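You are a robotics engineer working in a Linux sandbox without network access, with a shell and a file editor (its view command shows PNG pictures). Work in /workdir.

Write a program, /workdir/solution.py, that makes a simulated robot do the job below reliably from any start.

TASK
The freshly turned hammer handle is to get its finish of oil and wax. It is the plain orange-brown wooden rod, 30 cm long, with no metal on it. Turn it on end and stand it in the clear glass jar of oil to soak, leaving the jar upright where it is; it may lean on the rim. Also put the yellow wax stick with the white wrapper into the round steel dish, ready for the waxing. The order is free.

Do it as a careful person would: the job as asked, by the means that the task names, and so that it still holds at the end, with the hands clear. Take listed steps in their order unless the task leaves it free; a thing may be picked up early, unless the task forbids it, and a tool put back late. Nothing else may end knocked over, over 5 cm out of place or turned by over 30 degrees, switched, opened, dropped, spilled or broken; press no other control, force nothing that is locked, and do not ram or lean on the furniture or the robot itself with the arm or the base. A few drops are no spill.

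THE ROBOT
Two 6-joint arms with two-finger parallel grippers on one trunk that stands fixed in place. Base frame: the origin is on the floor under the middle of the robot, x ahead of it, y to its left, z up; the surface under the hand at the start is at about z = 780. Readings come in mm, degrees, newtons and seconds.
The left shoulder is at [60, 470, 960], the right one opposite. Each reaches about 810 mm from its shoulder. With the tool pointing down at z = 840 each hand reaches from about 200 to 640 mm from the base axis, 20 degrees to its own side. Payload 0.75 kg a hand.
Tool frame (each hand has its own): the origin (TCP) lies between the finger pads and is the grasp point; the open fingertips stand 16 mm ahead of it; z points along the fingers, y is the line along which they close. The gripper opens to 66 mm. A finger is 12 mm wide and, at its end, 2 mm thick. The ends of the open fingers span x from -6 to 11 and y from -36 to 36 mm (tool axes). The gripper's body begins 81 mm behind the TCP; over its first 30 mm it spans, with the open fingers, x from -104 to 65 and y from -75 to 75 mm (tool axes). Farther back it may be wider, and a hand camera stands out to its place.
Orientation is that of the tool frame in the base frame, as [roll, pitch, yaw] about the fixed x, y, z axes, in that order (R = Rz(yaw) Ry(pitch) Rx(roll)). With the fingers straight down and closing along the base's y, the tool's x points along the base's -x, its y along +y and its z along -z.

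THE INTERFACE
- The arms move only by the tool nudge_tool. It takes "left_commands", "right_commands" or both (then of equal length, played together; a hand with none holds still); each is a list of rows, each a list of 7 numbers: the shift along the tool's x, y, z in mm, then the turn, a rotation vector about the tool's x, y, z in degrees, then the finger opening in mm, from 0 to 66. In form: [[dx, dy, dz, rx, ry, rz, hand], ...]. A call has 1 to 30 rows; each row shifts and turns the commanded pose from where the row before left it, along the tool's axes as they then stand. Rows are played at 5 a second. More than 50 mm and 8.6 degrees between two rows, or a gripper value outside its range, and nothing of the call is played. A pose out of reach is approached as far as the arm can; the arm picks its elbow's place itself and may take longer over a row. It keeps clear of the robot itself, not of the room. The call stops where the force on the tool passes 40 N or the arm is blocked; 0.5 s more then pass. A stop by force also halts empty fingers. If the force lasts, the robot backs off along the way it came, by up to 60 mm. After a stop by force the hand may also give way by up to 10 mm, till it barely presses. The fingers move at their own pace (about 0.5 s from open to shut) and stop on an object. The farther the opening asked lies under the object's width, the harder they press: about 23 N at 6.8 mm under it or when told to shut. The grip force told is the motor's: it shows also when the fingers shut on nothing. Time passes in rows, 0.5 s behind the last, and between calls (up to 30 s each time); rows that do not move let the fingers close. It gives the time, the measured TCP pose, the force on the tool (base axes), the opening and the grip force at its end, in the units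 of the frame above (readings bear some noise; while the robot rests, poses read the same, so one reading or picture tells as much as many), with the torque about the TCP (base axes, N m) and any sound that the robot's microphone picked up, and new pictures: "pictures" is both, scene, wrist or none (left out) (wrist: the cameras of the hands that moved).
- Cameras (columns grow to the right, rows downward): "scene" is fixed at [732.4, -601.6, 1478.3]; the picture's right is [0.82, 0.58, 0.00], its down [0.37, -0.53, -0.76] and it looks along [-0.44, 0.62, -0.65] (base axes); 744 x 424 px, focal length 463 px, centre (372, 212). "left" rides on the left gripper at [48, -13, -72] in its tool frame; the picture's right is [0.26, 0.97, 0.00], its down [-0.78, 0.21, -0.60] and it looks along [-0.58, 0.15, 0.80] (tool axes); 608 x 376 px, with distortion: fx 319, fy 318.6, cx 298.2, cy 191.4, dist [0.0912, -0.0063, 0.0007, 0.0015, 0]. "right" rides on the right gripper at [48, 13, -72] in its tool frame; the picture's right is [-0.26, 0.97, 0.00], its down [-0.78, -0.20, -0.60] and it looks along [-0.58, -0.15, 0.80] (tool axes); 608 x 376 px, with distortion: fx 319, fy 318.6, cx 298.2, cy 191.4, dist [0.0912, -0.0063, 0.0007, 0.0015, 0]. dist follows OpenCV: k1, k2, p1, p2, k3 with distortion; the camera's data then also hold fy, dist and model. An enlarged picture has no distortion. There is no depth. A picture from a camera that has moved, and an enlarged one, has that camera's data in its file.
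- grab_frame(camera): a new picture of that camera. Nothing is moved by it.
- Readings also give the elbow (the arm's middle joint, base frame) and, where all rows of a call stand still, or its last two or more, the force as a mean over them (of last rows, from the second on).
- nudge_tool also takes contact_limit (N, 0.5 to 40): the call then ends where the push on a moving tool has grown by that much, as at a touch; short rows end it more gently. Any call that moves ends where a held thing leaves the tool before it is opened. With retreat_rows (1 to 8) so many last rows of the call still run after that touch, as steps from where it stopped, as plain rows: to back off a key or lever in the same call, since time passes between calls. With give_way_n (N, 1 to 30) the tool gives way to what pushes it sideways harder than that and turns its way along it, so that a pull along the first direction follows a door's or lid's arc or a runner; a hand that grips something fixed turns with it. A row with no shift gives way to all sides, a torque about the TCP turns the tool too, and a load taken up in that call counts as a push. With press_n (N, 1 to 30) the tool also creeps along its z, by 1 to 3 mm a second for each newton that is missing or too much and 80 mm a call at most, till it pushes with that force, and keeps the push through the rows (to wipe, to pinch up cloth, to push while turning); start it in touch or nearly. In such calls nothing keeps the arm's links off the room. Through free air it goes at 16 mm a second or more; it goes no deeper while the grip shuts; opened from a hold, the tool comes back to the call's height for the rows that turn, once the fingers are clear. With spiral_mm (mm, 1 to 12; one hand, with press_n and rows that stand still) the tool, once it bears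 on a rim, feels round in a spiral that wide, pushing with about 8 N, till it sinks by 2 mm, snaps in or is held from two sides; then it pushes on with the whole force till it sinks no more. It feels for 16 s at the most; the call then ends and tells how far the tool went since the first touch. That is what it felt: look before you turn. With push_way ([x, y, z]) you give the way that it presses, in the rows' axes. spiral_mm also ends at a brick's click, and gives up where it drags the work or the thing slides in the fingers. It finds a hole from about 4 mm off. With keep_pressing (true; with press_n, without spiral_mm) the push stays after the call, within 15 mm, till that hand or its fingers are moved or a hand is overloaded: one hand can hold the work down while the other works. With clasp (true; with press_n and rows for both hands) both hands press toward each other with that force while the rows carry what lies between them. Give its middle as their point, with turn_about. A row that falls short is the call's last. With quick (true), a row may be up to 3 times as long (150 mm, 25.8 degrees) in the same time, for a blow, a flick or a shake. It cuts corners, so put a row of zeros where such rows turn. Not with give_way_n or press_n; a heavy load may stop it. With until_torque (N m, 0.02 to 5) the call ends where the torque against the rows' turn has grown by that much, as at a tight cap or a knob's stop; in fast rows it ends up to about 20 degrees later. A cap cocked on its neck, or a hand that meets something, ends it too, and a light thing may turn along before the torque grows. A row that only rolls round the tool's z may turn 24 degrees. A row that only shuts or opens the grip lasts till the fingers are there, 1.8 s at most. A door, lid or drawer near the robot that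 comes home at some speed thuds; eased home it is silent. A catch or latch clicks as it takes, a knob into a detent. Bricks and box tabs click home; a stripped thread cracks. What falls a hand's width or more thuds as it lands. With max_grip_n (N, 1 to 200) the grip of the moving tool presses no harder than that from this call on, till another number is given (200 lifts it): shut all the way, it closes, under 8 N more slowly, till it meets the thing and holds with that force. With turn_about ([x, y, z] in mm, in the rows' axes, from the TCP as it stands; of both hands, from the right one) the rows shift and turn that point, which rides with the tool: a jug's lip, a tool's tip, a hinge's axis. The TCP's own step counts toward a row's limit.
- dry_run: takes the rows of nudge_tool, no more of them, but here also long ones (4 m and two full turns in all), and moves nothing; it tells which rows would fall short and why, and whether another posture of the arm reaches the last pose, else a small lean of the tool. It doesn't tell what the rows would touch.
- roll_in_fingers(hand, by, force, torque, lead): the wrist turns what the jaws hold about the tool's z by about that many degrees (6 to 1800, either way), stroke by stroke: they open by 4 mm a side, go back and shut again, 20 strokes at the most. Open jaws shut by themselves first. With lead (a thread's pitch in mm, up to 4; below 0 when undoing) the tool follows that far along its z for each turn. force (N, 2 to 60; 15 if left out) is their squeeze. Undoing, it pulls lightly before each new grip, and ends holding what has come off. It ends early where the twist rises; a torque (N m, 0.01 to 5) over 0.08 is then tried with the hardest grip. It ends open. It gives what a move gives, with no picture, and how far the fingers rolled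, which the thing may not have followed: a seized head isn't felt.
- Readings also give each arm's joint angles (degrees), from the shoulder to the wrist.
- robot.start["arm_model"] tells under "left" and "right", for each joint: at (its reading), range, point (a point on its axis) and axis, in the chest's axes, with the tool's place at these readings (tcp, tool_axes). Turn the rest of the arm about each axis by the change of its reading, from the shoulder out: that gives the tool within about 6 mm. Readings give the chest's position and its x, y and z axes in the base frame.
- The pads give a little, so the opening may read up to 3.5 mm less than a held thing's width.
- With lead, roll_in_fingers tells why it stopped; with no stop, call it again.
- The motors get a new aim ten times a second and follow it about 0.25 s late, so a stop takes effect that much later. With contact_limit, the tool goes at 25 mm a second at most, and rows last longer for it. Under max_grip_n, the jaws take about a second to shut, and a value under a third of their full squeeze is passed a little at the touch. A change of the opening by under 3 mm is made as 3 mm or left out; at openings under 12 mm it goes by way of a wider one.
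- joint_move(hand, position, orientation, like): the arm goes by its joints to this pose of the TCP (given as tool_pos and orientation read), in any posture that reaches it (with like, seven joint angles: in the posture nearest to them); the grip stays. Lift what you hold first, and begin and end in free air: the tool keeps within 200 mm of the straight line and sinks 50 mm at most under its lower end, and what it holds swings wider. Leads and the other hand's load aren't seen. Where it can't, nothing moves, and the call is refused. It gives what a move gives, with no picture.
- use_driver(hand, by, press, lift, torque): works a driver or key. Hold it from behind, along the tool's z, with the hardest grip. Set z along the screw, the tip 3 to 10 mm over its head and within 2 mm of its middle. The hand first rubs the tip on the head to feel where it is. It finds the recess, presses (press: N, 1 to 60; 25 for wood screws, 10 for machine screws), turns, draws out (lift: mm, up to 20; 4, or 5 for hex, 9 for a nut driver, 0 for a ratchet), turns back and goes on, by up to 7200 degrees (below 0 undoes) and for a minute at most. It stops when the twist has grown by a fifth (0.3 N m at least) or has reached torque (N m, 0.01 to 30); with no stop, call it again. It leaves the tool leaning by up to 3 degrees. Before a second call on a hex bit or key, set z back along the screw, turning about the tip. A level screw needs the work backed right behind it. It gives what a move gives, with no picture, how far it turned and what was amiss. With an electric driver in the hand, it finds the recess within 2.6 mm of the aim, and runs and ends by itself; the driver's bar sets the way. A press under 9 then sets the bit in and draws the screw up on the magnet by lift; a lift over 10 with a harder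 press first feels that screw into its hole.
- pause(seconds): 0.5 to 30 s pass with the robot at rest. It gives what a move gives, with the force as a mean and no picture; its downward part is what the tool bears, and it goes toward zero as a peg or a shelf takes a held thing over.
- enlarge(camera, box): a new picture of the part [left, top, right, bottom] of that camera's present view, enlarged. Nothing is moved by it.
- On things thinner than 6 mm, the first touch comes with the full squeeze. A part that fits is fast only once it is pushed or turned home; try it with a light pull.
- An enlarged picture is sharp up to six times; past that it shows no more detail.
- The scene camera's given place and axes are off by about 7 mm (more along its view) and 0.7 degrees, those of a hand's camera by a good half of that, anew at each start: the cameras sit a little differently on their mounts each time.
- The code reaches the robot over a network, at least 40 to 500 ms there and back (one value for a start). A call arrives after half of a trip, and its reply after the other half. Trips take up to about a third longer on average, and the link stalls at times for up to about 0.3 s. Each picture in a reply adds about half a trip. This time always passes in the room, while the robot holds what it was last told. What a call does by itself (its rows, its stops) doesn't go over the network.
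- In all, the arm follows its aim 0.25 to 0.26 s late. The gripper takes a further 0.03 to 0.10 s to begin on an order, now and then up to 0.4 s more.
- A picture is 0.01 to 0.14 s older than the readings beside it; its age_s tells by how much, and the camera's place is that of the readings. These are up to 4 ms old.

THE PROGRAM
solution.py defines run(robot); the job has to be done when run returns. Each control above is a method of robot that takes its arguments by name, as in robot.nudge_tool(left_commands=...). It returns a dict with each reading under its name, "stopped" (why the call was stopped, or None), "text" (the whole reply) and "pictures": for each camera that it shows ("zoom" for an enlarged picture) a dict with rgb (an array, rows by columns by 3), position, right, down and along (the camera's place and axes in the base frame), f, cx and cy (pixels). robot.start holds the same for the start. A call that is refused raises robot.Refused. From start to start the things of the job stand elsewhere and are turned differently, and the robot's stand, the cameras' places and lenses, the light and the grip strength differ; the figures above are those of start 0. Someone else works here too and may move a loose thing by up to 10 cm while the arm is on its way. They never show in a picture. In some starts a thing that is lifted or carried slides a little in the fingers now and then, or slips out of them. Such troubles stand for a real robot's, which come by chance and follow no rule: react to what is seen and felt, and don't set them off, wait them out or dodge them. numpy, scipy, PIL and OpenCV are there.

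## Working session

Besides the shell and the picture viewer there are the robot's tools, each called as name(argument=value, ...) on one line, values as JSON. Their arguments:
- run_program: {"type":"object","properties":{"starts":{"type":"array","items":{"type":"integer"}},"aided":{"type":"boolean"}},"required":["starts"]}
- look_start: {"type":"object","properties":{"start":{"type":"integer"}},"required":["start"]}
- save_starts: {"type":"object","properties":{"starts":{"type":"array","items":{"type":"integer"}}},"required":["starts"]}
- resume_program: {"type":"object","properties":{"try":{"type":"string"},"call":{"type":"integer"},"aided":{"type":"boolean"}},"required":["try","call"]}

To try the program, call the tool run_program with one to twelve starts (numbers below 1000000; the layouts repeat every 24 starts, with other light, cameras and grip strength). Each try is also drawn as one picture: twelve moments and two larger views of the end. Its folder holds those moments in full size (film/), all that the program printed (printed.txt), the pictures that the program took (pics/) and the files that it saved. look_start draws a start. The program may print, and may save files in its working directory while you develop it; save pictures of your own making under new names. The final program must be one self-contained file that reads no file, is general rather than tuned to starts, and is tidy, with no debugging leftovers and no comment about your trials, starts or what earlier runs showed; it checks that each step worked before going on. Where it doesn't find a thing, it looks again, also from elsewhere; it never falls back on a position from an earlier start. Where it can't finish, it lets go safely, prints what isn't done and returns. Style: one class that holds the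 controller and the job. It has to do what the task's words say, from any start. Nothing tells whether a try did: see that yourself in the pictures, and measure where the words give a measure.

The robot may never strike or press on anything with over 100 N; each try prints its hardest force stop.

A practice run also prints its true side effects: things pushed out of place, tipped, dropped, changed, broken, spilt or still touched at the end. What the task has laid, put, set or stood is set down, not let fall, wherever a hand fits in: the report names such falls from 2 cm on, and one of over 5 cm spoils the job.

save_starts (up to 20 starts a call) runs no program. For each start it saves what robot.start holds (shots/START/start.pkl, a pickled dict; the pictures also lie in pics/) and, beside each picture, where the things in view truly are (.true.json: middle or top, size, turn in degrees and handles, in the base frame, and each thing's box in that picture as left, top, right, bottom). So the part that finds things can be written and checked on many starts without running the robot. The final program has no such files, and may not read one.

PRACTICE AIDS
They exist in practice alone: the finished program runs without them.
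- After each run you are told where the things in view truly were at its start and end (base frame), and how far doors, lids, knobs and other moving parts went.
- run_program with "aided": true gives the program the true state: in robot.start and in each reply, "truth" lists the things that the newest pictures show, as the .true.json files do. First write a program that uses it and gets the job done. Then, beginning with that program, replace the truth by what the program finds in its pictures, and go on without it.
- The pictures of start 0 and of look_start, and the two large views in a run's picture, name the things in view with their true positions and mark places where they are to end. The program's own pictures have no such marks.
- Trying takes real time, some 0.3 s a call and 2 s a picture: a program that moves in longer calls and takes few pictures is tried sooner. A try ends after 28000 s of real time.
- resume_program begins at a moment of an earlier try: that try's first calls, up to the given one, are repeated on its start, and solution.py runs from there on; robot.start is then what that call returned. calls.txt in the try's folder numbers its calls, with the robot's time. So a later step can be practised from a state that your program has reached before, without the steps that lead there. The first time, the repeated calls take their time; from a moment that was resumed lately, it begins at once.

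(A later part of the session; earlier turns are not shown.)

View /workdir/dev/v.png

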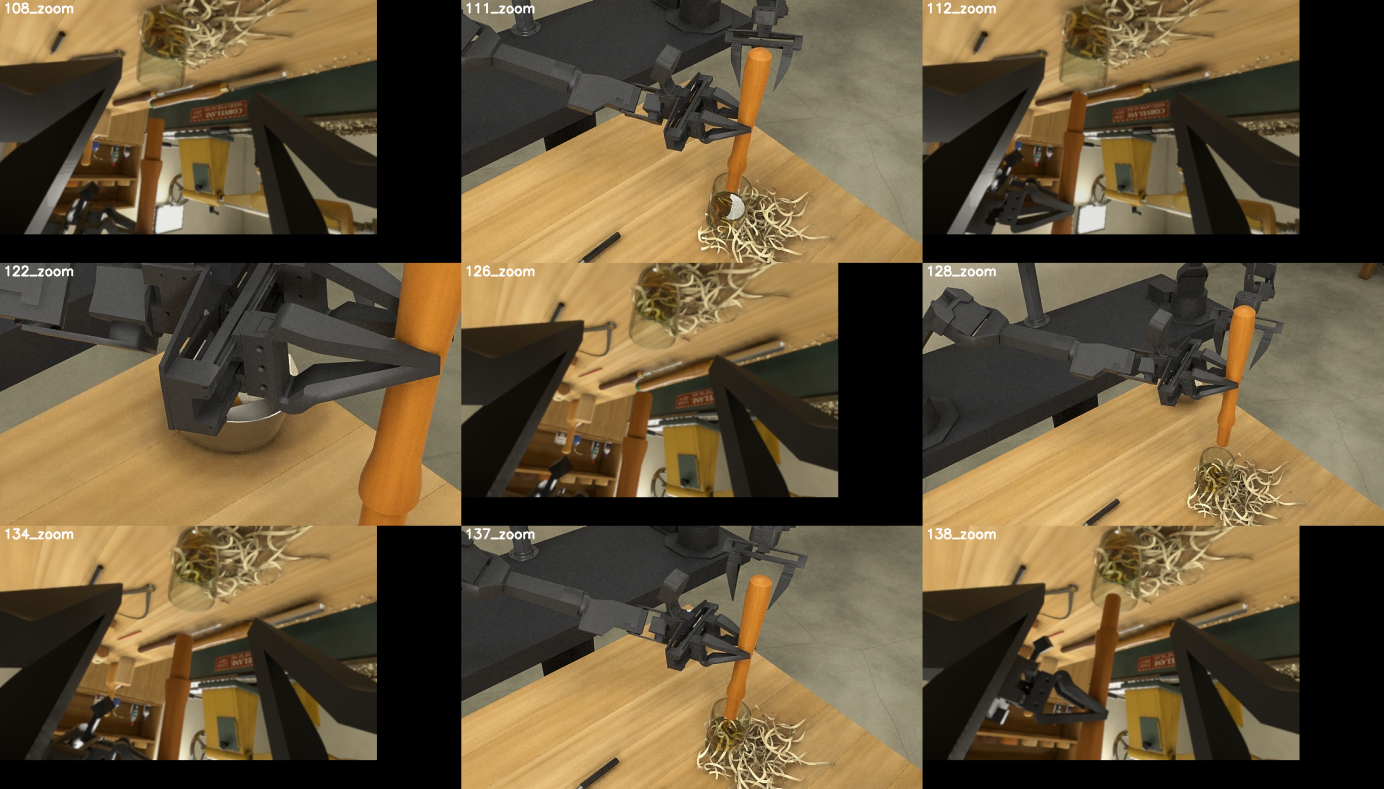

